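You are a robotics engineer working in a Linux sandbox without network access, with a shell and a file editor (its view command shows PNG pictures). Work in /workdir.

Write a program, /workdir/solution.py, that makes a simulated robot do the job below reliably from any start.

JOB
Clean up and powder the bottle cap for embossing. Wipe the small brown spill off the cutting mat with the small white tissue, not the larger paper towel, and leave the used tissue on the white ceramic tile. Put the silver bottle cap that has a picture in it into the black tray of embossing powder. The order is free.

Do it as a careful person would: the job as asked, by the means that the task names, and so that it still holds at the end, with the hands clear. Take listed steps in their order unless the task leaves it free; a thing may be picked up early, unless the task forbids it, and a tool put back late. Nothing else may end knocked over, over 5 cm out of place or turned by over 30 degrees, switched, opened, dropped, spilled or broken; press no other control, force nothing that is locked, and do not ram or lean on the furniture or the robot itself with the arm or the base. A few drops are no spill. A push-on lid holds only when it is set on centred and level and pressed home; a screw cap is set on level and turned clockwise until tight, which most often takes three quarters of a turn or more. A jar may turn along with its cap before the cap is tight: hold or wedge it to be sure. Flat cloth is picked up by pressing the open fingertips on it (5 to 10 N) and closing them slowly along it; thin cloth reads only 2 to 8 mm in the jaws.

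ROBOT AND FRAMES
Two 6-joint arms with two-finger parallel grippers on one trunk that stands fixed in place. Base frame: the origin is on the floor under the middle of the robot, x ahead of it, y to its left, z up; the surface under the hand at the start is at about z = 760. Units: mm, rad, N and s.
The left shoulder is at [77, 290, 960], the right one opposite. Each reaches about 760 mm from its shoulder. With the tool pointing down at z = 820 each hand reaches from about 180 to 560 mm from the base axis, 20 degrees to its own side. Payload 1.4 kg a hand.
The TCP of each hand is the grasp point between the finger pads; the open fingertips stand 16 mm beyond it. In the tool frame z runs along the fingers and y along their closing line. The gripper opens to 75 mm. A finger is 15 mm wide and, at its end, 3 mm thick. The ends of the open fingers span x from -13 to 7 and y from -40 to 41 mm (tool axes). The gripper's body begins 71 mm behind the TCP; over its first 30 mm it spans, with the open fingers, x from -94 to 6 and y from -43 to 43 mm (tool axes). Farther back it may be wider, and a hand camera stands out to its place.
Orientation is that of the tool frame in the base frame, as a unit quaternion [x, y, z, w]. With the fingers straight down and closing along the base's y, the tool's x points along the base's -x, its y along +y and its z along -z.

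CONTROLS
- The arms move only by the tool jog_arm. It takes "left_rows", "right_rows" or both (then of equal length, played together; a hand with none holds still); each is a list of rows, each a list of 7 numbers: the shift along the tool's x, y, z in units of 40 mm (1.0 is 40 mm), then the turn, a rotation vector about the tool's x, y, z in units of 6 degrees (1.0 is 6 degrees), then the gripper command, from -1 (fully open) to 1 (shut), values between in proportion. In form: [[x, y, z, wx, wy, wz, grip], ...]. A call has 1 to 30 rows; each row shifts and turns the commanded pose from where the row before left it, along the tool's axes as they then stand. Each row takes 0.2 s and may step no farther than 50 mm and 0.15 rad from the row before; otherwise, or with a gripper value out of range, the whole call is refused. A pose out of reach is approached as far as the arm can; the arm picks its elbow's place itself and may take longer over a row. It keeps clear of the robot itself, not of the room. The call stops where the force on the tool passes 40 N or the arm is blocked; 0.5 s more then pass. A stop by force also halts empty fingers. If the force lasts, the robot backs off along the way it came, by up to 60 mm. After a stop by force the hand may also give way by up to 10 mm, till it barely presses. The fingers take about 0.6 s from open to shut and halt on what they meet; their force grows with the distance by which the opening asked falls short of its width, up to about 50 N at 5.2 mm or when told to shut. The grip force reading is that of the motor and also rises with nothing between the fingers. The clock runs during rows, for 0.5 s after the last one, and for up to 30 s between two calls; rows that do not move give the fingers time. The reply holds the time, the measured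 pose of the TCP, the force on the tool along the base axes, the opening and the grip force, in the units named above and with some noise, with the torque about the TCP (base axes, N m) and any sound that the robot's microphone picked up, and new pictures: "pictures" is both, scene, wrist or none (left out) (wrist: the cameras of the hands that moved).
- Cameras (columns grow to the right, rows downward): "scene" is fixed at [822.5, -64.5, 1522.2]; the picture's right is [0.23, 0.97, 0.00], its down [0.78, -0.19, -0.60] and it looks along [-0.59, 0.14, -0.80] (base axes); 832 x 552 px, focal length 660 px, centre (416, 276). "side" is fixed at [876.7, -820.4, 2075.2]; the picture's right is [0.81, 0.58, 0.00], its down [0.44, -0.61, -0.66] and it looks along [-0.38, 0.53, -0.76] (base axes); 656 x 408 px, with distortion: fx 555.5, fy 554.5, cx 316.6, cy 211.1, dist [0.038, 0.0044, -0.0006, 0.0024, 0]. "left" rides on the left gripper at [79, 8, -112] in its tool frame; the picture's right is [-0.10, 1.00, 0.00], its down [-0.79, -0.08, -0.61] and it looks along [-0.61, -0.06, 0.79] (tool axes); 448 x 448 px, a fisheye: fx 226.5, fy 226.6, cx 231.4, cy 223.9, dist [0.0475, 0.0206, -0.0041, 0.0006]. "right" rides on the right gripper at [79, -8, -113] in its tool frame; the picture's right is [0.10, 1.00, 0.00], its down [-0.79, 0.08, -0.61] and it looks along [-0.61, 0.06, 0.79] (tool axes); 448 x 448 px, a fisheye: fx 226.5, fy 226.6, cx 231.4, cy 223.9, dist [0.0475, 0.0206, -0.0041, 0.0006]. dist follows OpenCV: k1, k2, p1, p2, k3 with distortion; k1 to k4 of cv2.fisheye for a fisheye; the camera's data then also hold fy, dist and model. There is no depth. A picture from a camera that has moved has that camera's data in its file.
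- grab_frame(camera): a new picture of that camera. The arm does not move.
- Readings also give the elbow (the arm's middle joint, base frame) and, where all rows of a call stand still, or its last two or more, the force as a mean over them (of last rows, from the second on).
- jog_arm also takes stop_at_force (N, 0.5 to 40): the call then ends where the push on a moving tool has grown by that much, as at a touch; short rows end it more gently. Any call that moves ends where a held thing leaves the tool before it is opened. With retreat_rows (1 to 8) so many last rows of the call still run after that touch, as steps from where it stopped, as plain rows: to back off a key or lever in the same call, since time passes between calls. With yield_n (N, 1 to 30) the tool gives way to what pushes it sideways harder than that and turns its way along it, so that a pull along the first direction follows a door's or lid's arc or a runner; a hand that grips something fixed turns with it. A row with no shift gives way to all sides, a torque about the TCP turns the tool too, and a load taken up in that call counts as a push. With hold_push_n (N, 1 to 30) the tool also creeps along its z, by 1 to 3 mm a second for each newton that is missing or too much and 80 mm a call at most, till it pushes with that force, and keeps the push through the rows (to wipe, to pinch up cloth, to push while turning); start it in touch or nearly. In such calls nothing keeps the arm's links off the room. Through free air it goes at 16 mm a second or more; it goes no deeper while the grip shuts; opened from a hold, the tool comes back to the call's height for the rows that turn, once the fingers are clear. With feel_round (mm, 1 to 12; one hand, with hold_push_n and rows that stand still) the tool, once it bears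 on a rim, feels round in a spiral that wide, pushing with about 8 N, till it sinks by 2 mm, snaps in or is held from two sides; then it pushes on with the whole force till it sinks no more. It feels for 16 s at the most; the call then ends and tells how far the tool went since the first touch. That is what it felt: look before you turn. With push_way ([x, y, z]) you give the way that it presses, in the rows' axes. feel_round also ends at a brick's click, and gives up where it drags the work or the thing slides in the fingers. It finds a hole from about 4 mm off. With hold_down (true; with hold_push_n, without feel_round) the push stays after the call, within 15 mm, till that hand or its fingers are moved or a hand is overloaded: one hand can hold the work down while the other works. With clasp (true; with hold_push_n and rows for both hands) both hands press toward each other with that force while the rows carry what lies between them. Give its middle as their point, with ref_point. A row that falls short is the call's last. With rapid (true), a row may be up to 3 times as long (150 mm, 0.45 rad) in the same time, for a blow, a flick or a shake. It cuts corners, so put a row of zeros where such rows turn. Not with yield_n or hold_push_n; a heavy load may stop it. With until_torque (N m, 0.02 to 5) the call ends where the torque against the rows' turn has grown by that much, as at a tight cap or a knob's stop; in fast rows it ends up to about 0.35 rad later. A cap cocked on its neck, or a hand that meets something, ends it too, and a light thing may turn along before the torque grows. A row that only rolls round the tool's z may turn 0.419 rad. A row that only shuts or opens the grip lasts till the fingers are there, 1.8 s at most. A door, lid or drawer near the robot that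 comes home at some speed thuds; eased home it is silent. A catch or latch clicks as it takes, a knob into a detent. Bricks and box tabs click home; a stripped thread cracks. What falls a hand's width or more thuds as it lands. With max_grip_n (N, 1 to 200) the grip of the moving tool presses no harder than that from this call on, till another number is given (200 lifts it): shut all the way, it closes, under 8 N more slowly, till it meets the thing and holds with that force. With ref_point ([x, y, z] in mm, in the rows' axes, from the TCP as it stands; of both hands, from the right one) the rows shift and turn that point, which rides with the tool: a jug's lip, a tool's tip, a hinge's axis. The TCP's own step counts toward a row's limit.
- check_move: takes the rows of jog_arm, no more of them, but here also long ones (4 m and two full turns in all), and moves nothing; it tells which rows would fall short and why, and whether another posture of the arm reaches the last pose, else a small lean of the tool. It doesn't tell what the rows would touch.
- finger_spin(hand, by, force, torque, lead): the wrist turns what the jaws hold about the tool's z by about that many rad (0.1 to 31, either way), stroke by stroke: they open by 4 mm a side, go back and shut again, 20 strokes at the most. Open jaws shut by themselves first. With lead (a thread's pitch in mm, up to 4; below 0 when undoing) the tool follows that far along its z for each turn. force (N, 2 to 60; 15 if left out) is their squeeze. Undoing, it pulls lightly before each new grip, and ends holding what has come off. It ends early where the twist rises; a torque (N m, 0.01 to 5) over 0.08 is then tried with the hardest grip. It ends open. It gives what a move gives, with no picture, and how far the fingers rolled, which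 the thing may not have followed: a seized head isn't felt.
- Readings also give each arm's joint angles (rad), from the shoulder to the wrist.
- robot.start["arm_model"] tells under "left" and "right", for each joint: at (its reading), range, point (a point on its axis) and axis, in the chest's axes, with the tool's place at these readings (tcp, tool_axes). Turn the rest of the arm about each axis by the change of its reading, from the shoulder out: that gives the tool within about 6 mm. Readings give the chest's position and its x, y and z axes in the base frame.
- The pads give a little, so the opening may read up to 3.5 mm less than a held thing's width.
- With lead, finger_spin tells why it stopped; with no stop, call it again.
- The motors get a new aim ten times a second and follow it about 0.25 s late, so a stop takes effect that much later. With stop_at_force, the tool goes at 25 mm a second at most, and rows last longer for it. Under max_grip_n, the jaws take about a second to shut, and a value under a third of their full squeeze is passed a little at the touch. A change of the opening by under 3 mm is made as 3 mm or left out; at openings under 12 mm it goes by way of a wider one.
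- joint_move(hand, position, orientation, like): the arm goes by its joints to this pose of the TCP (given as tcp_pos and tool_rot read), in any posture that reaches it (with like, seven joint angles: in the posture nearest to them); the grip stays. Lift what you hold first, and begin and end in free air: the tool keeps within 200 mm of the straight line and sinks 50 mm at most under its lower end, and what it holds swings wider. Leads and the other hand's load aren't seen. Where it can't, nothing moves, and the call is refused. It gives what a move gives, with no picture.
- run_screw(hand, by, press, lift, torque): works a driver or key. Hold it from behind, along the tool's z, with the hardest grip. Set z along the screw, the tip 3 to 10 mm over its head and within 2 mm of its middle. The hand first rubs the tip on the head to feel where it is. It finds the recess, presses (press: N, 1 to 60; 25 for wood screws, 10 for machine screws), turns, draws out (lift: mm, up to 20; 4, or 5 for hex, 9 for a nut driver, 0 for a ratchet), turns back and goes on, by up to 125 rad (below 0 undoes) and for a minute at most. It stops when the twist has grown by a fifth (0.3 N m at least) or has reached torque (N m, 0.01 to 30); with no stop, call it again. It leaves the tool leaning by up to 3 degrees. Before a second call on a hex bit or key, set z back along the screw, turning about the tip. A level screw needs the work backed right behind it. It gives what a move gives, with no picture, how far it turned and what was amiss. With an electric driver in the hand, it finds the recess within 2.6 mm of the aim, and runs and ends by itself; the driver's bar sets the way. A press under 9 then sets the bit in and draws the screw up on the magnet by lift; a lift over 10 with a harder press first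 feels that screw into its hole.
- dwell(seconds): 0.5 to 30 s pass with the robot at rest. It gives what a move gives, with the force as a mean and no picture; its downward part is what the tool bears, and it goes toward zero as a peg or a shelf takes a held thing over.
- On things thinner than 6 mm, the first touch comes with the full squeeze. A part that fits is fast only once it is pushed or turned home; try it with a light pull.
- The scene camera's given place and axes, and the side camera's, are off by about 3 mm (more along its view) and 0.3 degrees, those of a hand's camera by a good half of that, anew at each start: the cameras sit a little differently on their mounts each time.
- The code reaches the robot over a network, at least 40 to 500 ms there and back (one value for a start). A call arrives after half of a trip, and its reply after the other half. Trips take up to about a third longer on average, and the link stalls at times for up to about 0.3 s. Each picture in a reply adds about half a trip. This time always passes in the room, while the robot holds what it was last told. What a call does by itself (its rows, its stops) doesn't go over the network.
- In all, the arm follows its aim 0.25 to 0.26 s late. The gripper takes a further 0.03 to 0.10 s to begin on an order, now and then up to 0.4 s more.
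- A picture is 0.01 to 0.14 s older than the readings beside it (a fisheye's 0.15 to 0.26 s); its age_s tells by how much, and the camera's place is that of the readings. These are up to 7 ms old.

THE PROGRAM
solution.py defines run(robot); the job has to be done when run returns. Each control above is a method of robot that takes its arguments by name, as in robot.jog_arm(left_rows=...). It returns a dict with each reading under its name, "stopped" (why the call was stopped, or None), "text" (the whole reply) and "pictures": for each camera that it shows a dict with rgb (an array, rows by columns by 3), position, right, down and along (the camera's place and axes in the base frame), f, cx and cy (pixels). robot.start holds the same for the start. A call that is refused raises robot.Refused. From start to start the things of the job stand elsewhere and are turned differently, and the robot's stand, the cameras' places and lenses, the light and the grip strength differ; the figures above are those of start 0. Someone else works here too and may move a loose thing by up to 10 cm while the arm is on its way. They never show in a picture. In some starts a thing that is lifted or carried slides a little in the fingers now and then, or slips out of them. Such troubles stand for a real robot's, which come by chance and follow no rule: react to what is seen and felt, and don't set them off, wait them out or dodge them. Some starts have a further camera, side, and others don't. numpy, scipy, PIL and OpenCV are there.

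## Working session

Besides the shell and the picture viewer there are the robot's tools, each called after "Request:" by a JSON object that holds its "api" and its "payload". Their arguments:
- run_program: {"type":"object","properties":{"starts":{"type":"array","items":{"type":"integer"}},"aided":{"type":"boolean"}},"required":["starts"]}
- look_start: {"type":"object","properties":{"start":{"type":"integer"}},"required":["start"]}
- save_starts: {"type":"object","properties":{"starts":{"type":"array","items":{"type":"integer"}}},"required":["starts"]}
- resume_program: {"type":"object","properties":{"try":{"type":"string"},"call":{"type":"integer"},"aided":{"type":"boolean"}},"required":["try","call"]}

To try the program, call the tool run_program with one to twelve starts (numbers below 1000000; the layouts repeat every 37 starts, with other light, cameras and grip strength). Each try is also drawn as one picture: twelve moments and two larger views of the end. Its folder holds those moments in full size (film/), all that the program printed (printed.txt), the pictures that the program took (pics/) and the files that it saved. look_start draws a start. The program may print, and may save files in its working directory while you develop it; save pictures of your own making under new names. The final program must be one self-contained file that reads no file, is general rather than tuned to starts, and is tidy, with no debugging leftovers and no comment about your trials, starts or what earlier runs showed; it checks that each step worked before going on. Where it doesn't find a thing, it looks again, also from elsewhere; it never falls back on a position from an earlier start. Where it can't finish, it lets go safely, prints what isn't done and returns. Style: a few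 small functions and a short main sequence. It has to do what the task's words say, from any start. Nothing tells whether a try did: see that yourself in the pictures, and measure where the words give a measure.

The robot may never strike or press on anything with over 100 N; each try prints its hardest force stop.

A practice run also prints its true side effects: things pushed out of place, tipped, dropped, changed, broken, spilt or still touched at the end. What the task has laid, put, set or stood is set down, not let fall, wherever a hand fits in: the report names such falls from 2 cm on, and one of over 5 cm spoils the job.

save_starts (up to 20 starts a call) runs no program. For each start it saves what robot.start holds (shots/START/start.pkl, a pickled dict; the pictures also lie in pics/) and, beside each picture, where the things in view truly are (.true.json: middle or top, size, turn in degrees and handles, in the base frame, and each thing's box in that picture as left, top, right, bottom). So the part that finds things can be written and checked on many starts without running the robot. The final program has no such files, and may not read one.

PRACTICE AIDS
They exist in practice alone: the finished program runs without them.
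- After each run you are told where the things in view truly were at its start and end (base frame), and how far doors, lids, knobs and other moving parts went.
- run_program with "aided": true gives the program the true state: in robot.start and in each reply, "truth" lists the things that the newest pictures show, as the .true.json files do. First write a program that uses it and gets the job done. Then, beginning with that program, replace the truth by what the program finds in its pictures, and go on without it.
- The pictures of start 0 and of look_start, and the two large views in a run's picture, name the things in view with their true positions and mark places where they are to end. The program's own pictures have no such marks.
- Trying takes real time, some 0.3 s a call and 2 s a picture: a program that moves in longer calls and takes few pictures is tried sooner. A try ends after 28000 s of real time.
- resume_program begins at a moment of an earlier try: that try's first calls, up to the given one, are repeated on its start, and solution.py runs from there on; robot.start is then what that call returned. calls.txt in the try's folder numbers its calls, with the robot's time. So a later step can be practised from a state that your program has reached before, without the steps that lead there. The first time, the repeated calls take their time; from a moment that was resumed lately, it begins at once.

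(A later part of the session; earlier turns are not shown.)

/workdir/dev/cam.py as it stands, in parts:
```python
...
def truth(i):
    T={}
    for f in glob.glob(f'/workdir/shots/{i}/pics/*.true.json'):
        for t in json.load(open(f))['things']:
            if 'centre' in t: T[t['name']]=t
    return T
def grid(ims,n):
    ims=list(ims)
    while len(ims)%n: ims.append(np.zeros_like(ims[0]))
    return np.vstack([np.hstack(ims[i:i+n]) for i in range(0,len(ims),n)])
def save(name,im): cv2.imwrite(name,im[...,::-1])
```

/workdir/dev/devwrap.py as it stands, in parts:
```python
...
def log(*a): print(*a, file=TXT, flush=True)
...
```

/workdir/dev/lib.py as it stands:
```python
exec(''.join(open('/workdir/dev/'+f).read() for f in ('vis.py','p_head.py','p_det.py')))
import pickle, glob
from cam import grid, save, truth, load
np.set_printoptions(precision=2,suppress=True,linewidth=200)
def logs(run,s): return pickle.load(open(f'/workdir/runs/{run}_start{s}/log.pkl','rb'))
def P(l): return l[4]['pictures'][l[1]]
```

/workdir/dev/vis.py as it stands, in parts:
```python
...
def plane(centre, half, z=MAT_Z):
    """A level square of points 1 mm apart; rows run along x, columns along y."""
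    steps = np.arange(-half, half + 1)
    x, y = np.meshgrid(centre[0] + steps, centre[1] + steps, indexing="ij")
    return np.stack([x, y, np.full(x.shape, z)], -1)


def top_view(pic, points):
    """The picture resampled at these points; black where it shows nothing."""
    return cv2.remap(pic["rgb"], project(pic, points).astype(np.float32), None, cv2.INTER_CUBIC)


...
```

```bash
cd /workdir/dev; cat sq.py; cat p_hand.py; ls /workdir/runs/065_start124/ /workdir/runs/065_start124/pics | head -70
```

```text
from lib import *
import sys,os
ims=[]; Z=int(os.environ.get("Z",130))
for a in sys.argv[1:]:
    run,s=a.split(':'); L=logs(run,s)
    print(a,'|'.join(l[4:].strip() for l in open(f'../runs/{run}_start{s}/log.txt') if l.startswith(('RES','TROUB')) and ' hop ' not in l))
    T=truth(int(s)%37); c=np.array(T['small tissue']['centre'],float)+[-113,20,0]; c[2]=762
    for k,l in enumerate(L):
        if l[0].endswith(('look','measure')):
            cc=level(np.array(T['ceramic tile']['centre'],float),767) if l[0]=='tilelook' else c
            p=P(l); im=top_view(p,cv2.resize(plane(cc,60,cc[2]),(Z,Z))); cv2.putText(im,f'{run}:{k+1}',(3,12),0,0.4,(255,255,0),1)
            u,v=project(p,l[2]).astype(int); t=cv2.resize(p['rgb'][v-55:v+20,u-45:u+45],(Z,Z*5//6))
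            ims.append(np.vstack([im,t]))
save('h.png',grid(ims,min(10,len(ims))))


# ---------------------------------------------------------------- moving a hand

class Trouble(Exception):
    """A step has not worked."""


class Hand:
    """One arm, steered by the point between its fingertips, in the frame of the chart."""

    def __init__(self, robot, name):
        self.robot, self.name, self.reading = robot, name, robot.start
        self.base = np.array(robot.start["arm_model"][name]["point"][0]) + robot.start["chest position"]
        self.chart, self.aligned, self.parked = None, False, False
        self.turn_error, self.shift_error = np.eye(3), np.zeros(3)
        self.gap, self.held = 75.0, None
        self.gripped_at, self.grip_offset = self.base, np.zeros(3)

    def read(self, key):
        return np.array(self.reading[f"{self.name}_{key}"], float)

    @property
    def frame(self):
        return self.turn_error @ Rotation.from_quat(self.read("tool_rot")).as_matrix()

    @property
    def tip(self):
        return self.read("tcp_pos") + self.shift_error + self.frame @ TIP

    def reach(self, point):
        return apart(point, self.base)

    def lean_for(self, point, twist=0.0):
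        """How far the fingers have to lean outward to reach the point, in degrees."""
        needed = 0.225 * (self.reach(point) - 455) + 0.05 * max(point[2] - MAT_Z - 60, 0)
        return max(needed / np.cos(np.radians(twist)), 20)

    def frame_for(self, point, twist=0.0):
        """Fingers down with a level closing line, heading away from the arm's base but for the twist."""
        x, y, _ = point - self.base
        angles = np.degrees(np.arctan2(y, x)) + twist, 180 - min(self.lean_for(point, twist), 45)
        return Rotation.from_euler("ZY", angles, degrees=True).as_matrix()

    def jog(self, shift=np.zeros(3), frame=None, gap=None, step=8.0, rows=1, rest=0, **options):
        """Shift the fingertips along the base axes, while turning into a frame and going to an opening."""
        frame = self.frame if frame is None else frame
        gap = self.gap if gap is None else gap
        shift = shift + (self.frame - frame) @ TIP
        turn = Rotation.from_matrix(self.frame.T @ frame).as_rotvec()
        count = int(np.ceil(max(np.linalg.norm(shift) / step, np.linalg.norm(turn) / 0.09, rows, 1)))
        plan = []
        for i, opening in enumerate(np.linspace(self.gap, gap, count + 1)[1:]):
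            axes = Rotation.from_quat(self.read("tool_rot")) * Rotation.from_rotvec(turn * i / count)
            plan.append([*axes.inv().apply(shift) / count / 40, *np.degrees(turn) / count / 6, 1 - opening / 37.5])
        plan = np.array(plan + [[0] * 6 + plan[-1][6:]] * rest).tolist()
        self.gap, self.parked = gap, False
        for first in range(0, len(plan), 30):
            self.reading = self.robot.jog_arm(**{f"{self.name}_rows": plan[first:first + 30]}, **options)
            if self.held and (self.read("finger_gap") < self.held.thinnest or self.read("gripper_force") < 1.5):
                lost, self.held = self.held, None
                lost.at = level(self.tip, MAT_Z)
                raise Trouble(f"the {lost.name} is not in the fingers")
            if self.reading["stopped"]:
                raise Trouble(f"the {self.name} arm stopped: {self.reading['stopped']}")

    def go(self, point, frame=None, within=12.0, **options):
        """Move by what the hand lacks of this pose, up to four times, which takes up the joints' lag."""
        frame = self.frame if frame is None else frame
        for gain in (1, 0.7, 0.7, 0.7):
            self.jog(gain * (point - self.tip), frame, **options)
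            if np.linalg.norm(point - self.tip) < within:
                return
        if np.linalg.norm(point - self.tip) > within + 12:
            raise Trouble(f"the {self.name} hand does not get where it is sent")

    def rise(self):
        """Straight up, clear of everything on the desk."""
        if self.tip[2] < MAT_Z + CARRY - 15:
            self.go(level(self.tip, MAT_Z + CARRY), within=15, step=10)

    def swing(self, ahead, aside):
        """To a high point, so far ahead of the arm's base and so far out to its side."""
        point = level(self.base + [ahead, aside * np.sign(self.base[1]), 0], MAT_Z + 200)
        self.go(point, self.frame_for(point), 40, step=25)

    def travel(self, point, height, twist=0.0, **options):
        """Up, and across to this height over a place."""
        if self.parked:
            self.swing(240, 130)
        self.rise()
        point = level(point, MAT_Z + height)
        self.go(point, self.frame_for(point, twist), step=15 if self.held else 25, **options)

    def park(self):
        """Round to the arm's own side, clear of the other arm and of the cameras' view."""
        if not self.parked:
            self.rise()
            self.swing(240, 130)
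            self.swing(0, 280)
            self.parked = True

    def press(self, depth):
        """Rest the fingertips on what lies below, the command this far beyond, drawing back as the wrist gives."""
        along = self.frame[:, 2]
        way = -UP + 0.9 * level(along, 0) / along[2]
        command = self.tip[2]
        for _ in range(8):
            pressed = self.tip[2] - command
            if pressed > depth - 1.5 and (self.tip[2] < MAT_Z + 6 or pressed > depth + 4):
                break
            down = max(depth + 1 - pressed, 5)
            command -= down
            self.jog(down * way, step=5, rest=1)
        if abs(self.tip[2] - MAT_Z) > 16:
            raise Trouble(f"the {self.name} hand did not come down on the desk")

    def fit(self, pic, raw, centre):
        """Match, turn and shift of the hand's true pose against the one that is read, starting from a guess."""
        fitted, match, share = refine_alignment(pic, self.chart, centre)
        axes = [[p[key] for key in ("right", "down", "along")] for p in (fitted, raw)]
        turn, tcp = Rotation.align_vectors(*axes)[0], self.read("tcp_pos")
        shift = fitted["position"] + turn.apply(tcp - raw["position"]) - tcp
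        likely = match + share > 1.17 and np.linalg.norm(shift) < 24 and turn.magnitude() < 0.15
        return match * likely, turn.as_matrix(), shift

    def look(self, align=True):
        """A picture of the hand's camera; laying it over the chart tells where the hand truly is."""
        raw = self.robot.grab_frame(camera=self.name)["pictures"][self.name]
        pic = displaced(raw, self.turn_error, self.read("tcp_pos"), self.shift_error)
        centre = level((pic["position"] + self.tip) / 2, MAT_Z)
        if align:
            fits = [self.fit(pic, raw, centre)]
            if not self.aligned or fits[0][0] < 0.65:
                spread = ((-2, 0, 2), 9) if self.aligned else ((-6, -3, 0, 3, 6), 25)
                fits = fits * self.aligned + [self.fit(search_alignment(pic, self.chart, centre, *spread), raw, centre)]
            match, turn, shift = max(fits, key=lambda fit: fit[0])
            if match > 0.55:
                self.turn_error, self.shift_error, self.aligned = turn, shift, True
        return displaced(raw, self.turn_error, self.read("tcp_pos"), self.shift_error)
/workdir/runs/065_start124/:
calls.txt
film
film.png
log.pkl
log.txt
pics
printed.txt
solution.py

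/workdir/runs/065_start124/pics:
000_left.json
000_left.png
000_right.json
000_right.png
000_scene.json
000_scene.png
000_side.json
000_side.png
007_scene.json
007_scene.png
008_scene.json
008_scene.png
012_right.json
012_right.png
016_scene.json
016_scene.png
017_side.json
017_side.png
021_right.json
021_right.png
025_scene.json
025_scene.png
029_right.json
029_right.png
033_scene.json
033_scene.png
039_right.json
039_right.png
042_right.json
042_right.png
053_right.json
053_right.png
055_right.json
055_right.png
071_right.json
071_right.png
073_right.json
073_right.png
084_right.json
084_right.png
087_right.json
087_right.png
097_right.json
097_right.png
100_right.json
100_right.png
108_right.json
108_right.png
111_right.json
111_right.png
115_scene.json
115_scene.png
118_left.json
118_left.png
122_scene.json
122_scene.png
123_scene.json
123_scene.png
126_right.json
```

```bash
cd /workdir/dev; cat vis.py p_det.py
```

```text
"""Wipe up the spill with the small tissue, leave the tissue on the tile and put the picture cap in the powder.

A picture of the fixed camera serves as a chart of the cutting mat. Laying the pictures of the hands' cameras over
it tells where the hands truly are. Lengths are in mm.
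"""
import itertools
from types import SimpleNamespace

import cv2
import numpy as np
from scipy.spatial.transform import Rotation

MAT_Z, TILE_Z, POWDER_Z = 762.0, 767.0, 773.0
CARRY = 80.0                                # height over the mat at which a hand clears everything
UP = np.array([0.0, 0.0, 1.0])
TIP = np.array([5.0, 0.0, 16.0])            # the fingertips' lowest corner, in the tool frame
MIDDLE = np.array([490.0, 0.0, MAT_Z])      # the middle of what both hands reach
LOOKOUTS = [(500, -90), (490, 130), (380, -150), (400, 260), (560, 0)]
CLOSE, ANYWHERE = 130, 330                  # how far around a place a search goes
TRIES = 10


def apart(a, b):
    return np.hypot(*(a - b)[:2])


def level(point, z):
    return np.append(point[:2], z)


# ---------------------------------------------------------------- cameras

def project(pic, points):
    """Pixel coordinates of base-frame points."""
    d = np.asarray(points, float) - pic["position"]
    x, y, z = d @ pic["right"], d @ pic["down"], d @ pic["along"]
    k = pic.get("dist", np.zeros(5))
    if pic.get("model") == "fisheye":
        r = np.hypot(x, y) + 1e-9
        t = np.arctan2(r, z)
        s = t * np.polyval([*k[::-1], 1], t * t) / r
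        u, v = x * s, y * s
    else:
        x, y = x / np.maximum(z, 1), y / np.maximum(z, 1)
        r2 = x * x + y * y
        s = 1 + r2 * (k[0] + r2 * (k[1] + r2 * k[4]))
        u = x * s + 2 * k[2] * x * y + k[3] * (r2 + 2 * x * x)
        v = y * s + 2 * k[3] * x * y + k[2] * (r2 + 2 * y * y)
    return np.stack([pic["cx"] + pic["f"] * u, pic["cy"] + pic.get("fy", pic["f"]) * v], -1)


def plane(centre, half, z=MAT_Z):
    """A level square of points 1 mm apart; rows run along x, columns along y."""
    steps = np.arange(-half, half + 1)
    x, y = np.meshgrid(centre[0] + steps, centre[1] + steps, indexing="ij")
    return np.stack([x, y, np.full(x.shape, z)], -1)


def top_view(pic, points):
    """The picture resampled at these points; black where it shows nothing."""
    return cv2.remap(pic["rgb"], project(pic, points).astype(np.float32), None, cv2.INTER_CUBIC)


def displaced(pic, turn, pivot, shift):
    """The same picture with its camera turned about a pivot and shifted."""
    axes = {key: turn @ pic[key] for key in ("right", "down", "along")}
    return {**pic, **axes, "position": pivot + turn @ (pic["position"] - pivot) + shift}


def markings(view, blur):
    """The fine print and the coarse patches of a top view, free of shading; zero on dark things."""
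    grey = np.log(view.astype(np.float32).mean(-1) + 8)
    fine = np.clip(grey - cv2.medianBlur((grey * 44).astype(np.uint8), 9) / np.float32(44), -0.12, 0.12)
    lit = cv2.erode((grey > np.percentile(grey, 75) - 0.8).astype(np.uint8), np.ones((11, 11)))
    return [(cv2.GaussianBlur(g, (0, 0), blur) - cv2.GaussianBlur(g, (0, 0), 6)) * lit for g in (fine, grey)]


def search_alignment(pic, chart, centre, turns, slack):
    """Coarse camera pose: the turn, height and shift at which the mat best fits the chart."""
    wanted, points = markings(top_view(chart, plane(centre, 85 + slack)), 2), plane(centre, 85)
    best, best_score = pic, -np.inf
    for *angles, lift in itertools.product(turns, turns, turns, np.array([-0.36, 0, 0.36]) * slack):
        guess = displaced(pic, Rotation.from_rotvec(angles, degrees=True).as_matrix(), centre, lift * UP)
        seen = markings(top_view(guess, points), 2)
        scores = sum(cv2.matchTemplate(a, b, cv2.TM_CCOEFF_NORMED) for a, b in zip(wanted, seen))
        if scores.max() > best_score:
            row, column = np.unravel_index(scores.argmax(), scores.shape)
            best, best_score = displaced(guess, np.eye(3), centre, [row - slack, column - slack, 0]), scores.max()
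    return best


def refine_alignment(pic, chart, centre):
    """Fine camera pose by Gauss-Newton steps on the mat's print; also the correlation and the share of the view used."""
    points = plane(centre, 90)
    for blur in (2.5, 1.2):
        wanted = markings(top_view(chart, points), blur)[0]
        for _ in range(6):
            seen = markings(top_view(pic, points), blur)[0]
            used = cv2.erode((wanted * seen != 0).astype(np.uint8), np.ones((3, 3))) > 0
            if used.mean() < 0.15:
                return pic, 0.0, 0.0
            gx, gy = (g[used] for g in np.gradient((wanted + seen) / 2))
            ray = points[used] - pic["position"]
            slope = np.stack([gx, gy, -(gx * ray[:, 0] + gy * ray[:, 1]) / ray[:, 2]], -1)
            jacobian = np.hstack([slope, np.cross(points[used] - centre, slope)])
            step = np.linalg.lstsq(jacobian, (seen - wanted)[used], rcond=None)[0]
            pic = displaced(pic, Rotation.from_rotvec(step[3:]).as_matrix(), centre, step[:3])
    return pic, np.corrcoef(wanted[used], seen[used])[0, 1], used.mean()


# ---------------------------------------------------------------- finding things

def disc(radius):
    return cv2.getStructuringElement(cv2.MORPH_ELLIPSE, (2 * radius + 1, 2 * radius + 1))


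def describe(outline, view, points):
    """Place, size and colour (relative to its surroundings) of one patch of a top view."""
    x, y, w, h = cv2.boundingRect(outline)
    x0, y0 = max(x - 10, 0), max(y - 10, 0)
    crop = view[y0:y + h + 10, x0:x + w + 10] + 1.0
    mask = cv2.drawContours(np.zeros(crop.shape[:2], np.uint8), [outline - [x0, y0]], 0, 1, -1)
    inner, outer = crop[mask > 0], crop[cv2.dilate(mask, disc(8)) > cv2.dilate(mask, disc(3))]
    (column, row), sides, _ = cv2.minAreaRect(outline)
    return SimpleNamespace(
        at=points[0, 0] + [row, column, 0], length=max(sides), width=min(sides),
        fill=cv2.contourArea(outline) / np.prod(sides),
        tone=np.median(inner, 0) / np.median(outer, 0), seen=np.mean(outer.max(-1) > 1))


def patches(pic, points, areas, dark=False):
    """The pale (or dark) patches of a top view, cut out at a ladder of thresholds on brightness and on colour."""
    view = top_view(pic, points)
    red, _, blue = cv2.split(cv2.GaussianBlur(view + np.float32(1), (0, 0), 0.8))
    for channel, levels in ((blue, np.geomspace(12, 245, 36)), (blue / red, np.geomspace(0.3, 1.3, 28))):
        for level in levels:
            mask = cv2.morphologyEx(((channel > level) != dark).astype(np.uint8), cv2.MORPH_OPEN, disc(2))
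            for outline in cv2.findContours(mask, cv2.RETR_LIST, cv2.CHAIN_APPROX_NONE)[0]:
                inside = 0 < outline.min() and outline.max() < len(view) - 1
                if inside and areas[0] < -cv2.contourArea(outline, oriented=True) < areas[1]:
                    patch = describe(outline, view, points)
                    if patch.seen > 0.97:
                        yield patch


def steadiest(found):
    """The patch that comes out at the most thresholds, or None."""
    found = list(found)
    groups = [[p for p in found if np.linalg.norm(p.at - q.at) < 6] for q in found]
    group = max(groups, key=len, default=[])
    return group[len(group) // 2] if len(group) > 1 else None


def find_tissue(pic, near, reach):
    return steadiest(p for p in patches(pic, plane(near, reach + 45, MAT_Z + 1), (1500, 3600))
                     if 50 < p.length < 70 and 36 < p.width < 54 and p.fill > 0.78 and p.tone[2] > 1.5)


def find_tile(pic, near, reach):
    return steadiest(p for p in patches(pic, plane(near, reach + 80, TILE_Z), (7000, 13000))
                     if 88 < p.width and p.length < 115 and p.fill > 0.9 and 1.15 < p.tone[2] / p.tone[0] and 0.7 < p.tone[0] < 2.2)


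def find_tray(pic, near, reach):
    """The pale powder inside the black walls; its middle lies at half the walls' height."""
    return steadiest(p for p in patches(pic, plane(near, reach + 100, MAT_Z + 24), (6000, 18000))
                     if 105 < p.length < 170 and 65 < p.width < 125 and p.fill > 0.82 and p.tone[0] > 2.2)


def find_spill(pic, near, reach):
    return steadiest(p for p in patches(pic, plane(near, reach + 30), (150, 1500), dark=True)
                     if p.length < 50 and p.fill > 0.6 and p.tone[2] < 0.5 and p.tone[0] > 1.3 * p.tone[1]
                     and p.tone[1] > 1.25 * p.tone[2] and p.tone[0] < 0.85)


def ring_mean(image, inner, outer, sector=None):
    """Mean over a ring (or one eighth of it) around every pixel."""
    x, y = np.mgrid[-outer:outer + 1, -outer:outer + 1]
    kernel = (inner <= np.hypot(x, y)) & (np.hypot(x, y) <= outer)
    if sector is not None:
        kernel &= np.round(np.arctan2(y, x) * 4 / np.pi) % 8 == sector
    return cv2.filter2D(image, -1, kernel.astype(np.float32) / kernel.sum())


def find_cap(pic, near, reach, face_down=False):
    """A pale disc with darker ground all round it and, unless it lies face down, a red picture in its middle."""
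    points = plane(near, reach + 25, MAT_Z + 2)
    red, green, blue = cv2.split(np.log(top_view(pic, points).astype(np.float32) + 8))
    ground = np.array([ring_mean(blue, 19, 24, s) for s in range(8)])
    if face_down:
        score = ring_mean(blue, 0, 12) - ground.max(0)
        even = np.ptp(ground[:4] + ground[4:], axis=0) < 0.4
        fits = (score > 0.22) & even & (ground.mean(0) > np.median(blue) - 0.3)
    else:
        picture = ring_mean(red - green, 0, 8) - ring_mean(red - green, 12, 22)
        pale = np.sort([ring_mean(blue, 8, 13, s) for s in range(8)] - ground, 0)[1]
        in_shadow = (picture > 0.28) & (pale > -0.2) & (np.linalg.norm(points - near, axis=-1) < 15)
        score, fits = picture + pale, (picture > 0.15) & (pale > 0.1) | in_shadow
    if fits.sum() < 10:
        return None
    best = points[np.unravel_index(np.where(fits, score, -1).argmax(), fits.shape)]
    rim = ring_mean(blue - green, 11, 16) - ring_mean(blue - green, 18, 22)
    rim[np.linalg.norm(points - best, axis=-1) > 7] = -1
    return SimpleNamespace(at=points[np.unravel_index(rim.argmax(), rim.shape)])


def find_handled_cap(pic, near, reach):
    """The cap once it has been handled: close to where it left the fingers, it may have turned over."""
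    found = find_cap(pic, near, reach)
    return found if found or reach > CLOSE else find_cap(pic, near, min(reach, 90), face_down=True)


def find_handled_tissue(pic, near, reach):
    """The tissue once it has been handled: still flat, or else a crumpled pale patch close to the place."""
    flat, cap = find_tissue(pic, near, reach), find_cap(pic, near, 80)
    if flat or reach > CLOSE:
        return flat
    return steadiest(p for p in patches(pic, plane(near, 105, MAT_Z + 3), (250, 3600))
                     if 14 < p.width and p.length < 75 and p.tone.min() > 1.15 and apart(p.at, near) < min(reach, 70)
                     and not (cap and apart(p.at, cap.at) < 20))


def find_room(pic, near, reach):
    """A bare spot close to a place."""
    points = plane(near, reach + 60)
    view = cv2.GaussianBlur(np.log(top_view(pic, points) + 8.0), (0, 0), 3)
    bare = np.abs(view - np.median(view, (0, 1))).max(-1) < 0.3
    room = cv2.distanceTransform(np.pad(bare[1:-1, 1:-1], 1).astype(np.uint8), cv2.DIST_L2, 5)
    worth = np.minimum(room, 60) - 0.3 * np.linalg.norm(points - near, axis=-1)
    return points[np.unravel_index(worth.argmax(), worth.shape)]


def stain(pic, centre):
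    """The amount and the depth of brown on the mat around a place, and where its middle is."""
    points = plane(centre, 45)
    red, _, blue = cv2.split(cv2.GaussianBlur(np.log(top_view(pic, points) + 4.0), (0, 0), 1.5))
    brown = red - blue - np.median(red - blue)
    brown *= (brown > 0.09) & (red < np.median(red) + 0.05) & (np.linalg.norm(points - centre, axis=-1) < 42)
    middle = (np.tensordot(brown, points, 2) + centre) / (brown.sum() + 1)
    return np.array([brown.sum(), np.percentile(brown, 99.5)]), middle


def tissue_offset(pic, at):
    """How far from the middle of the tile something cream shows on it."""
    points = plane(at, 44, TILE_Z)
    red, _, blue = cv2.split(cv2.GaussianBlur(np.log(top_view(pic, points) + 4.0), (0, 0), 1.2))
    cream = cv2.morphologyEx(red - blue, cv2.MORPH_TOPHAT, disc(20), borderType=cv2.BORDER_REPLICATE) > 0.13
    cream &= np.linalg.norm((points - at)[..., :2], axis=-1) < 42
    return apart(points[cream].mean(0), at) if cream.sum() > 80 else np.inf


def bears_cap(pic, at):
    """Whether the cap's crimped rim shows in the smooth powder."""
    grey = top_view(pic, plane(at, 70, POWDER_Z)).astype(np.float32).mean(-1)
    grey /= np.percentile(grey, 80)
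    rough = np.abs(cv2.GaussianBlur(grey, (0, 0), 0.8) - cv2.GaussianBlur(grey, (0, 0), 2))
    rim, ground = np.min([[ring_mean(rough, 12, 18, s), ring_mean(grey, 20, 24, s)] for s in range(8)], 0)
    return np.max((rim * (ground > 0.5))[20:-20, 20:-20]) > 0.012


def tall_things(pic, at):
    """A map of the tall black things around a place: what is dark at both their heights."""
    greys = [cv2.blur(top_view(pic, plane(at, 170, MAT_Z + height)).mean(-1), (3, 3)) for height in (20, 42)]
    return np.maximum(*greys) < 0.45 * np.median(greys[0][greys[0] > 1])


def footprint(frame):
    """On the same map, the room that the fingers, the hand's camera and its line of sight need up to that height."""
    side, slope = frame[:2, 1], -frame[:2, 2] / frame[2, 2]
    out = slope / np.linalg.norm(slope)
    back, front = -42 * slope - 6 * out, 30 * out
    corners = [back + 44 * side, back - 44 * side, front - 34 * side, front + 34 * side]
    needed = cv2.fillConvexPoly(np.zeros((341, 341), np.uint8), np.int32(170 + np.fliplr(corners)), 1)
    x, y, height = frame @ [73, 0, -128]
    cv2.line(needed, (170, 170), np.int32(170 + np.array([y, x]) * 42 / (height + 34)).tolist(), 1, 44)
    return cv2.circle(needed, (int(170 + y), int(170 + x)), 28, 1, -1) if height < 78 else needed
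```

```bash
cd /workdir/dev; cat > wv.py <<'E'
# measure pictures of each pass, top view
from lib import *
import sys,os,glob,re
ims=[]; Z=150
run=sys.argv[1]
for d in sorted(glob.glob(f'../runs/{run}_start*')):
    s=d.split('start')[-1]; L=logs(run,s)
    ks=[int(m.group(1)) for l in open(d+'/log.txt') for m in [re.match(r'RES (\d+) ',l)] if m]
    T=truth(int(s)%37); c=np.array(T['small tissue']['centre'],float)+[-113,20,0]; c[2]=762
    row=[]
    for k in (ks+[None]*4)[:4]:
        if k is None: row.append(np.zeros((Z,Z,3),np.uint8)); continue
        l=L[k-1]; im=top_view(P(l),cv2.resize(plane(c,60,762),(Z,Z))); cv2.putText(im,f'{s}:{k}',(3,12),0,0.4,(255,255,0),1); row.append(im)
    ims+=row
save('h.png',grid(ims,8))
E
python wv.py 065; ls -la h.png ../h.png 2>/dev/null; cat lib.py; cat devwrap.py 2>/dev/null | head -80; cat build.sh
```

```text
-rw-r--r-- 1 agent agent 1333343 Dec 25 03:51 h.png
exec(''.join(open('/workdir/dev/'+f).read() for f in ('vis.py','p_head.py','p_det.py')))
import pickle, glob
from cam import grid, save, truth, load
np.set_printoptions(precision=2,suppress=True,linewidth=200)
def logs(run,s): return pickle.load(open(f'/workdir/runs/{run}_start{s}/log.pkl','rb'))
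def P(l): return l[4]['pictures'][l[1]]


# ---- development logging (not part of the final program)
import pickle, traceback
np.set_printoptions(precision=1, suppress=True, linewidth=200)
LOG = []; TXT = open('log.txt', 'w')
def log(*a): print(*a, file=TXT, flush=True)
def angles(R):
    a = Rotation.from_matrix(R @ np.diag([-1, 1, -1.])).as_euler('ZXY', degrees=True); return np.array([a[0], -a[2], a[1]])
import sys
def _who():
    f = sys._getframe(2); n = []
    while f and f.f_code.co_name not in ('run',) and len(n) < 2:
        if f.f_code.co_name not in ('go', '_m', '_g', '<genexpr>', '<lambda>', '_s'): n.append(f.f_code.co_name[:9])
        f = f.f_back
    return '/'.join(n[::-1])
_jog, _look, _go = Hand.jog, Hand.look, Hand.go
def _g(s, point, *a, **k):
    s._goal = point
    try: return _go(s, point, *a, **k)
    finally: s._goal = None
def _m(s, *a, **k):
    try: return _jog(s, *a, **k)
    finally: _ml(s)
def _ml(s):
    g = getattr(s, '_goal', None)
    log(f"    {s.name[0]} {_who():19s} t={s.reading['time']:.0f} at", s.tip, angles(s.frame), 'off', '-' if g is None else s.tip - g, 'F', s.read('wrist_force'), 'gap', s.read('finger_gap'), s.read('gripper_force'), s.reading['stopped'] or '', *[f'!{k}: {v}' for k, v in s.reading.items() if 'reach' in k or 'short' in k or 'sound' in k or 'clear' in k])
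def _l(s, *a, **k):
    pic = _look(s, *a, **k)
    LOG.append((_who(), s.name, s.tip, s.frame, {'pictures': {s.name: pic}, s.name + '_tcp_pos': s.read('tcp_pos')}))
    log(f"#{len(LOG):<3d}{s.name[0]} {_who():19s} look at", s.tip, angles(s.frame), 'match %.2f %.2f err' % getattr(s, "match", (-1, -1)), s.shift_error, Rotation.from_matrix(s.turn_error).as_rotvec(degrees=True))
    return pic
Hand.jog, Hand.look, Hand.go = _m, _l, _g
_fit = Hand.fit
def _f(s, *a):
    r = _fit(s, *a); s.match = (r[0], 0); return r
Hand.fit = _f
_print = print
def print(*a, **k):
    if not k: log('TROUBLE', *a)
    _print(*a, **k)
def _spy(name, show):
    f = globals()[name]
    def _s(*a, **k):
        r = f(*a, **k); show(r, *a); return r
    globals()[name] = _s
_spy('locate', lambda r, h, t: log('found', t.name, r.at))
_spy('plan_grip', lambda r, h, t, g: log('PLAN', r[0].name, r[1], t.at))
_spy('approach', lambda r, h, t, w: (log('target', t.name, t.at, 'lead %.1f' % ((t.at - h.tip) @ np.cross(h.frame[:, 1], UP)), 'lean %.0f' % angles(h.frame)[1], 'offset', h.grip_offset),))
_spy('stain', lambda r, *a: log('RES', len(LOG), '%d %.2f' % tuple(r[0])))
_spy('tissue_offset', lambda r, *a: log('cream %.0f' % r))
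_spy('bears_cap', lambda r, *a: log('red', r))
_spy('find_tray', lambda r, p, n, reach: log('tray', r and r.at - n))
_spy('overview', lambda r, h, c='scene': LOG.append(('chart', c, None, None, {'pictures': {c: r}})))
_run = run
def run(robot):
    try: _run(robot)
    except Exception: log(traceback.format_exc()); raise
    finally: pickle.dump(LOG, open('log.pkl', 'wb'))
cd /workdir/dev; cat vis.py p_head.py p_det.py p_hand.py m2.py devwrap.py $* > ../solution.py; python -m py_compile ../solution.py
```

View /workdir/dev/h.png

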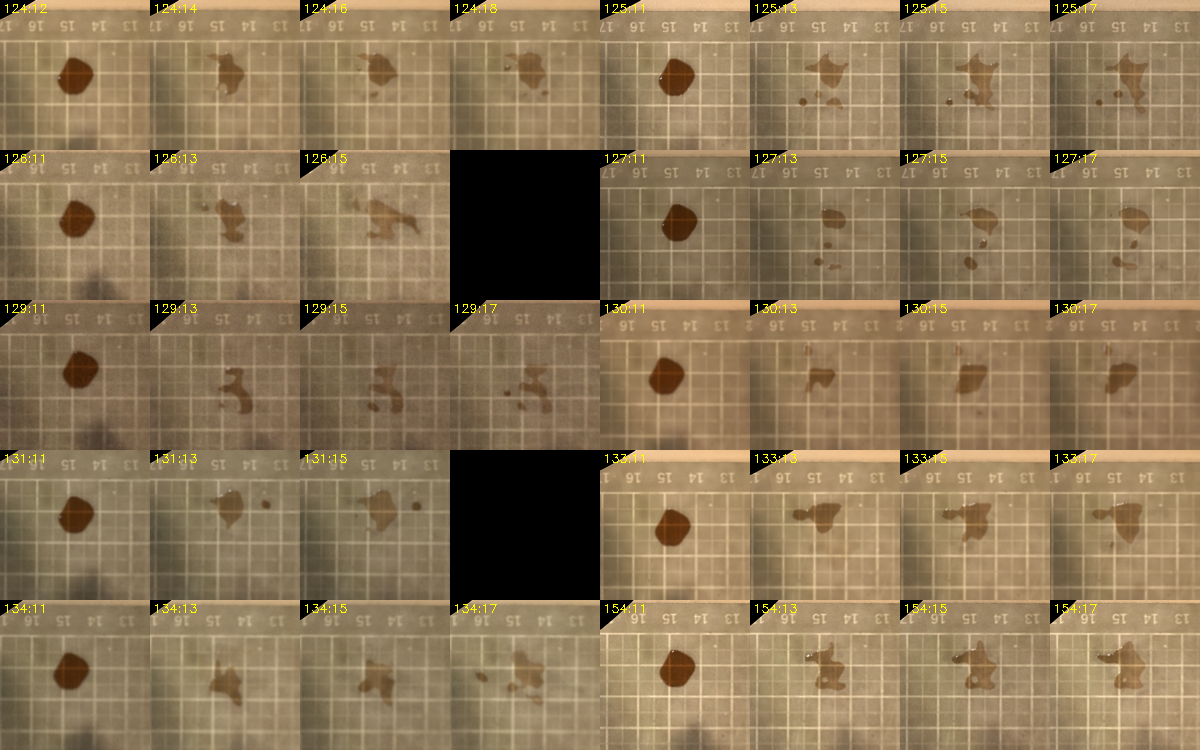

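```bash
cd /workdir/dev; cat full.py; python full.py 065 127:11,12,13,15,17,19,20,21; cat vol.py; cat xa.py | head -70; ls
```

```text
from cam import *
import sys
ims=[]
for a in sys.argv[2:]:
    s,ks=a.split(':')
    L=pickle.load(open(f'../runs/{sys.argv[1]}_start{s}/log.pkl','rb'))
    for k in ks.split(','):
        tag,n,p,R,r=L[int(k)-1]
        im=r['pictures'][n]['rgb']
        im=cv2.resize(im,(416,276)) if n in('scene','side') else im[20:296,16:432].copy()
        cv2.putText(im,f'{s}:{k} {tag}',(3,18),0,0.5,(255,255,0),1); ims.append(im)
save('h.png',grid(ims,3))
from lib import *
src=open('xb.py').read(); exec(src[:src.index('class Lab')])
import sys,re
for pat in sys.argv[1:]:
  for d in sorted(glob.glob(f'../runs/{pat}_start*')):
    run,s=d[8:].split('_start')
    try: L=logs(run,s)
    except Exception: continue
    c=np.array(truth(int(s)%37)['small tissue']['centre'],float)+[-113,20,0]; c[2]=762
    row=[]
    for k,l in enumerate(L):
        if l[0].endswith(('measure','check','look')) or (run=='007' and k+1 in(9,12,15,18)):
            try: row.append('%d/%d'%volume(P(l),c)[:2])
            except Exception as e: pass
    print(run,s,*row[-8:])

def true(robot, h, name='small tissue'):
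    for c in (h.name, 'scene'):
        rep = robot.grab_frame(camera=c); T = rep['truth']; T = T.get('things', T) if isinstance(T, dict) else T
        if c == h.name: LOG.append(('x', h.name, h.tip, h.frame, rep))
        for t in T:
            if t.get('name') == name and 'centre' in t: return np.array(t['centre'], float)
def finish(f):
    def run(robot):
        try: f(robot)
        finally: pickle.dump(LOG, open('log.pkl', 'wb'))
    return run
build.sh
callat.py
cam.py
det.py
devwrap.py
df.py
e1.py
e10.py
e11.py
e2.py
e3.py
e4.py
e5.py
e6.py
e7.py
e8.py
e9.py
ev.sh
full.py
grips.py
h.png
h2.png
kin.py
lib.py
m.py
m0.png
m1.py
m12.png
m16.png
m2.py
m4.png
m8.png
old
p_det.py
p_det_old.py
p_hand.py
p_hand_old.py
p_head.py
reg0.py
show.py
sp.py
sq.py
t1.py
t2.py
t3.py
t4.py
t43.py
t44.py
t45.py
t46.py
t47.py
t48.py
t49.py
t5.py
t50.py
t51.py
t52.py
t53.py
t54.py
t55.py
t56.py
t57.py
t58.py
t59.py
t6.py
t60.py
t61.py
t62.py
t63.py
t7.py
tab.py
tdet.py
tdet0.py
tflip.py
tlock.py
top_a.png
top_b.png
tops.py
treg.py
tst.py
ttile.py
twad.py
twad2.py
vis.py
vol.py
wad.py
wv.py
x10.py
x11.py
x12.py
x13.py
x14.py
x14b.py
x15.py
x16.py
x17.py
x18.py
x2.py
x3.py
x4.py
x5.py
x6.py
x6b.py
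x7.py
x7b.py
x8.py
x9.py
xa.py
xb.py
xlib.py
xw.py
z.py
z0.png
zt.py
zt2.py
```

View /workdir/dev/h.png

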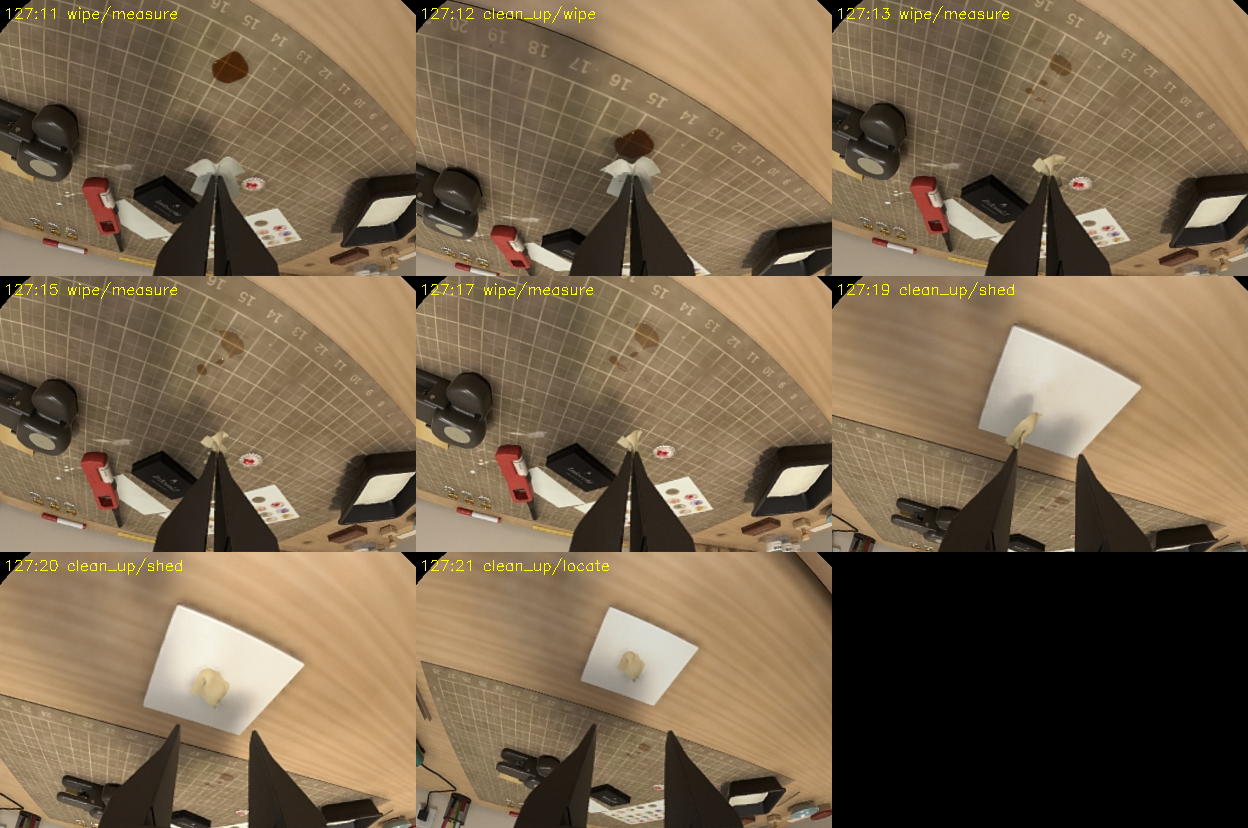

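```bash
cd /workdir/dev; cat xb.py; grep -l -i "towel" *.py; for f in x1[0-8]*.py; do echo "--- $f"; head -c 700 $f; done
```

```text
def volume(p, c):
    pts = plane(c, 70); v = cv2.GaussianBlur(top_view(p, pts).astype(np.float32), (0, 0), 0.8)
    lv = np.log(v + 1); b = lv[..., 0] - lv[..., 2]
    ok = (pts[..., 0] > c[0] - 30) & (pts[..., 0] < c[0] + 45) & (v.min(-1) > 0); b -= np.median(b[ok])
    m = cv2.morphologyEx(((b > 0.13) & ok & (lv[..., 0] < np.median(lv[ok][:, 0]) + 0.1)).astype(np.uint8), cv2.MORPH_OPEN, disc(1)) > 0
    h = b * m
    g = cv2.GaussianBlur(h, (0, 0), 7)
    return int(m.sum()), int(h.sum()), pts[np.unravel_index(g.argmax(), g.shape)]
class Lab:
    def __init__(s, robot, run=None, start=None, k=-1):
        s.robot = robot; s.hands = [Hand(robot, n) for n in ('left', 'right')]; s.hand = h = s.hands[1]
        s.spill, s.tissue, s.tile, s.cap, s.tray = things()
        if run:
            L = pickle.load(open(f'/workdir/runs/{run}_start{start}/log.pkl', 'rb')); h.chart = s.hands[0].chart = P0(L[0]); s.hands[0].parked = True
            if 'right_tcp_pos' not in robot.start: h.reading = robot.dwell(seconds=0.5)
            h.gap = 1.0; h.look(); h.held = s.tissue
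            s.spill.at = find_spill(h.chart, MIDDLE, ANYWHERE).at
        else:
            make_chart(s.hands); locate(s.hands, s.spill)
        s.c = s.at = s.spill.at; s.frame = h.frame_for(s.c); s.side = s.frame[:, 1]; s.out = np.cross(s.side, UP)
    def look(s, tag=''):
        h = s.hand; h.travel(s.c + 30 * s.out, 85); a, v, s.at = volume(h.look(), s.c)
        log('RES', tag, f'#{len(LOG)} A{a} V{v}', (s.at - s.c)[:2].round().astype(int)); return s.at
    def dab(s, p, z=3, t=5, frame=None):
        h = s.hand; frame = s.frame if frame is None else frame
        h.go(p + 35 * UP, frame, 5); h.go(p + (z + 10) * UP, frame, 3); h.go(p + z * UP, frame, 3)
        if t: s.robot.dwell(seconds=t)
        h.jog(30 * UP, step=15)
def P0(l): return l[4]['pictures'][l[1]]
def hop(b, p, z=3, t=3, up=16):
    h = b.hand
    if h.tip[2] < MAT_Z + 12: h.jog(up * UP + (p + z * UP - h.tip) * [0, 0, 1], step=12); h.go(p + (z + up) * UP, b.frame, 8, step=20)
    else: h.go(p + 30 * UP, b.frame, 5); h.go(p + (z + 10) * UP, b.frame, 3)
    h.go(p + z * UP, b.frame, 4)
    if t: b.robot.dwell(seconds=t)
    log('RES hop t=%.0f' % h.reading['time'], (h.tip - b.c).round().astype(int))
def sweep(b, p, q, z, speed, press=0):
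    h = b.hand
    h.go(p + 30 * UP, b.frame, 5); h.go(p + (z + 10) * UP, b.frame, 3); h.go(p + z * UP, b.frame, 2.5)
    if press: h.press(press)
    n = int(np.ceil(apart(p, q) / (speed * 0.2) / 14)); t0 = h.reading['time']
    for i in range(1, n + 1):
        d = p + (q - p) * i / n + z * UP - h.tip
        if press: d[2] = 0
        h.jog(d, b.frame, rows=12)
    log('RES sweep %.0fs' % (h.reading['time'] - t0), (h.tip - b.c).round().astype(int))
    h.jog(30 * UP, step=15)
X, Y = np.eye(3)[:2]
def rub(b, pts, z, step):
    h = b.hand; p = b.c + pts[0]
    h.go(p + 30 * UP, b.frame, 5); h.go(p + (z + 10) * UP, b.frame, 3); h.go(p + z * UP, b.frame, 2.5); zs = []
    for q in pts[1:]:
        h.jog(b.c + q + z * UP - h.tip, b.frame, step=step); zs.append(h.tip[2] - MAT_Z)
    log('RES rub t=%.0f z %.1f..%.1f' % (h.reading['time'], min(zs), max(zs))); h.jog(30 * UP, step=15)
def down(b, p, z):
    h = b.hand; p = b.c + p
    h.go(p + 30 * UP, b.frame, 5); h.go(p + (z + 10) * UP, b.frame, 3); h.go(p + z * UP, b.frame, 2)
def slide(b, q, z, speed=25, seg=22):
    h = b.hand; p = level(h.tip, MAT_Z); q = b.c + q; n = int(np.ceil(apart(p, q) / seg)); zs = []
    for i in range(1, n + 1):
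        d = p + (q - p) * i / n + z * UP - h.tip; d[2] *= 0.6
        h.jog(d, b.frame, step=speed * 0.2); zs.append(h.tip[2] - MAT_Z)
    return zs
def peek(b, tag=''):
    h = b.hand; a, v, b.at = volume(h.look(False), b.c); LOG[-1] = ('peeklook',) + LOG[-1][1:]
    log('RES', f'{tag} V{v}')
--- x10.py
@finish
def run(robot):
    h = Hand(robot, 'right'); h.gap = 40.0
    frame = h.frame_for(h.tip); at = level(h.tip, TILE_Z); side = frame[:, 1]; out = np.cross(side, UP)
    for sign in (1, -1, 1, -1):
        z = true(robot, h); log('RES', z); print('z', z)
        if z is not None and z[2] < 780: return
        rolled = Rotation.from_rotvec(-sign * 0.35 * out).as_matrix() @ frame
        h.go(at + 14 * sign * side + 22 * UP, rolled, 6, gap=12)
        h.go(at + 8 * UP, rolled, 4)
        true(robot, h)
        h.press(8)
        true(robot, h)
        h.jog(-sign * 18 * rolled[:, 1] - 8 * UP, gap=48, rows=9, rest=2)
        true(robot, h)
        h.jog(22 * UP); h.go(at + 45 * UP, frame, --- x11.py
@finish
def run(robot):
    hands, spill, tile, tray, tissue, cap = setup(robot)
    locate(hands, spill); home = level(spill.at + [0, -80, 0], MAT_Z)
    hand = hands[1]; hands[0].park()
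    rng = np.random.default_rng(int(abs(hand.chart['position'][0]) * 10))
    auto = hand.lean_for
    def grip(at, lean, lead, squeeze):
        hand.lean_for = lambda p, t=0: max(lean, 0.225 * (hand.reach(p) - 455))
        frame = hand.frame_for(at); out = np.cross(frame[:, 1], UP)
        hand.go(level(at, MAT_Z + 60), frame, 8, gap=45, step=15)
        hand.go(level(at, MAT_Z + 34), frame, 8)
        f = find_cap(hand.look(), at, 60)
        if not f: raise Trouble('gone')
        at = level(f.at, MAT_--- x12.py
@finish
def run(robot):
    hands = [Hand(robot, name) for name in ("left", "right")]
    spill, tissue, tile, cap, tray = things()
    robot.start['pictures'] = {'scene': 0}
    make_chart(hands); cap.at = np.array([495., -190, MAT_Z]); cap.find = cap.find_handled
    print(persist(powder_cap, hands, cap, tray) if 0 else None)
    for i in range(5):
        try:
            powder_cap(hands, cap, tray)
            if apart(cap.at, tray.at) < 30: break
        except Trouble as e: print(e)
    for i in range(2): locate(hands, tray, align=False)
    withdraw(hands); overview(hands)
--- x13.py
@finish
def run(robot):
    hands = [Hand(robot, name) for name in ("left", "right")]
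    spill, tissue, tile, cap, tray = things()
    V = 'streak' if abs(robot.start['pictures']['scene']['position'][0] - 582) < 20 else 'tint'
    make_chart(hands); locate(hands, spill); hand = hands[1]
    at = measure(hand, spill)[1]; frame = hand.frame_for(at); Y = np.array([0, 1., 0])
    if V == 'streak':
        hand.jog(gap=0, rows=4, rest=2)
        for k in range(2):
            hand.go(at + 25 * UP + 5 * Y, frame); hand.go(at + 6 * UP + 5 * Y, frame, 3); hand.press(4)
            hand.jog(-60 * Y, step=10); hand.jog(25 * UP); measure(hand, spill)
    hand = pick(hands, tissue, at); measure(hand, s--- x14.py
@finish
def run(robot):
    b = Lab(robot, '046', START); b.look('start')
    for name, d in (('-s', -b.side), ('+s', b.side), ('+o', b.out), ('-o', -b.out)):
        for r in (RADII):
            b.dab(b.at + r * d, 3, 6); b.look(f'{name}{r}')
    b.dab(b.at, 3, 20); b.look('mid')
--- x14b.py
@finish
def run(robot):
    b = Lab(robot, '046', 2); h = b.hand; h.held = None; h.gap = 24; F = h.frame; Y = np.array([0, 1., 0]); c = np.array([438., -26, 762])
    for z in (30, 14, 6): h.go(c + z * UP, b.frame, 4)
    h.press(14); robot.dwell(seconds=10); h.look(False)
    for _ in range(2): h.jog(-32 * Y + [10, 0, -6], step=3)
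    c = level(h.tip, 762); h.jog(30 * UP); b.look('aside')
    for z in (30, 14, 6): h.go(c + z * UP, b.frame, 4)
    h.press(18); h.jog(gap=1, rows=8, rest=3); h.jog(35 * UP); b.look('pinched')
    b.dab(b.at, 3, 10); b.look('dab')
--- x15.py
@finish
def run(robot):
    b = Lab(robot, '046', 2); h = b.hand; h.held = None
    h.jog(gap=0, rows=2, rest=4, max_grip_n=3); log('RES grip', h.read('finger_gap'), h.read('gripper_force'))
    for z, t in ((6, 6), (6, 6), (5, 10), (4, 10), (3, 10)):
        b.dab(b.at, z, t); b.look(f'z{z} F{h.read("gripper_force")}')
--- x16.py
def tile_trip(b, tile):
    h = b.hand; h.travel(tile, 60); f = h.frame_for(tile)
    for d in (-10, 10):
        b.dab(tile + d * f[:, 1], 3, 3, f)
    h.travel(tile + 30 * np.cross(f[:, 1], UP), 85); p = h.look(False); LOG[-1] = ('tilelook',) + LOG[-1][1:]
@finish
def run(robot):
    b = Lab(robot, '046', 2); h = b.hand; h.held = None
    tile = find_tile(h.chart, MIDDLE, ANYWHERE).at
    b.look('start')
    for i in range(3):
        tile_trip(b, tile)
        h.travel(b.c, 60)
        b.dab(b.at, 3, 5); b.look(f'trip{i}')
        b.dab(b.at + (-1) ** i * 10 * b.side, 3, 5); b.look(f'side{i}')
--- x17.py
@finish
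def run(robot):
    b = Lab(robot, '046', 2); h = b.hand; h.held = None
    h.jog(gap=0, rows=2, rest=2, max_grip_n=200)
    for z, step in ((5, 10), (4, 10), (4, 25), (3.5, 25)):
        rub(b, [0 * X] + [x * X + s * 42 * Y for x, s in zip((0, 5, 10, 15, 20, 25, 15, 10, 5, 0), (1, -1) * 5)], z, step); b.look('zig')
    robot.dwell(seconds=30); b.look('wait')
--- x18.py
@finish
def run(robot):
    b = Lab(robot, '046', 2); h = b.hand; h.held = None; b.look('start')
    for rep in range(6):
        o = b.at - b.c; d, e = ((Y, X), (X, Y), (Y, X))[rep % 3]; r = 40 if d is Y else 25
        down(b, o - r * d, 5); zs = []
        for x, s in zip((0, -5, 5, 0), (1, -1) * 2):
            h.jog(b.c + o + x * e + s * r * d + 3 * UP - h.tip, b.frame, step=14); zs.append(h.tip[2] - MAT_Z)
        h.jog(30 * UP, step=15); b.look('z%.0f..%.0f' % (min(zs), max(zs)))
```

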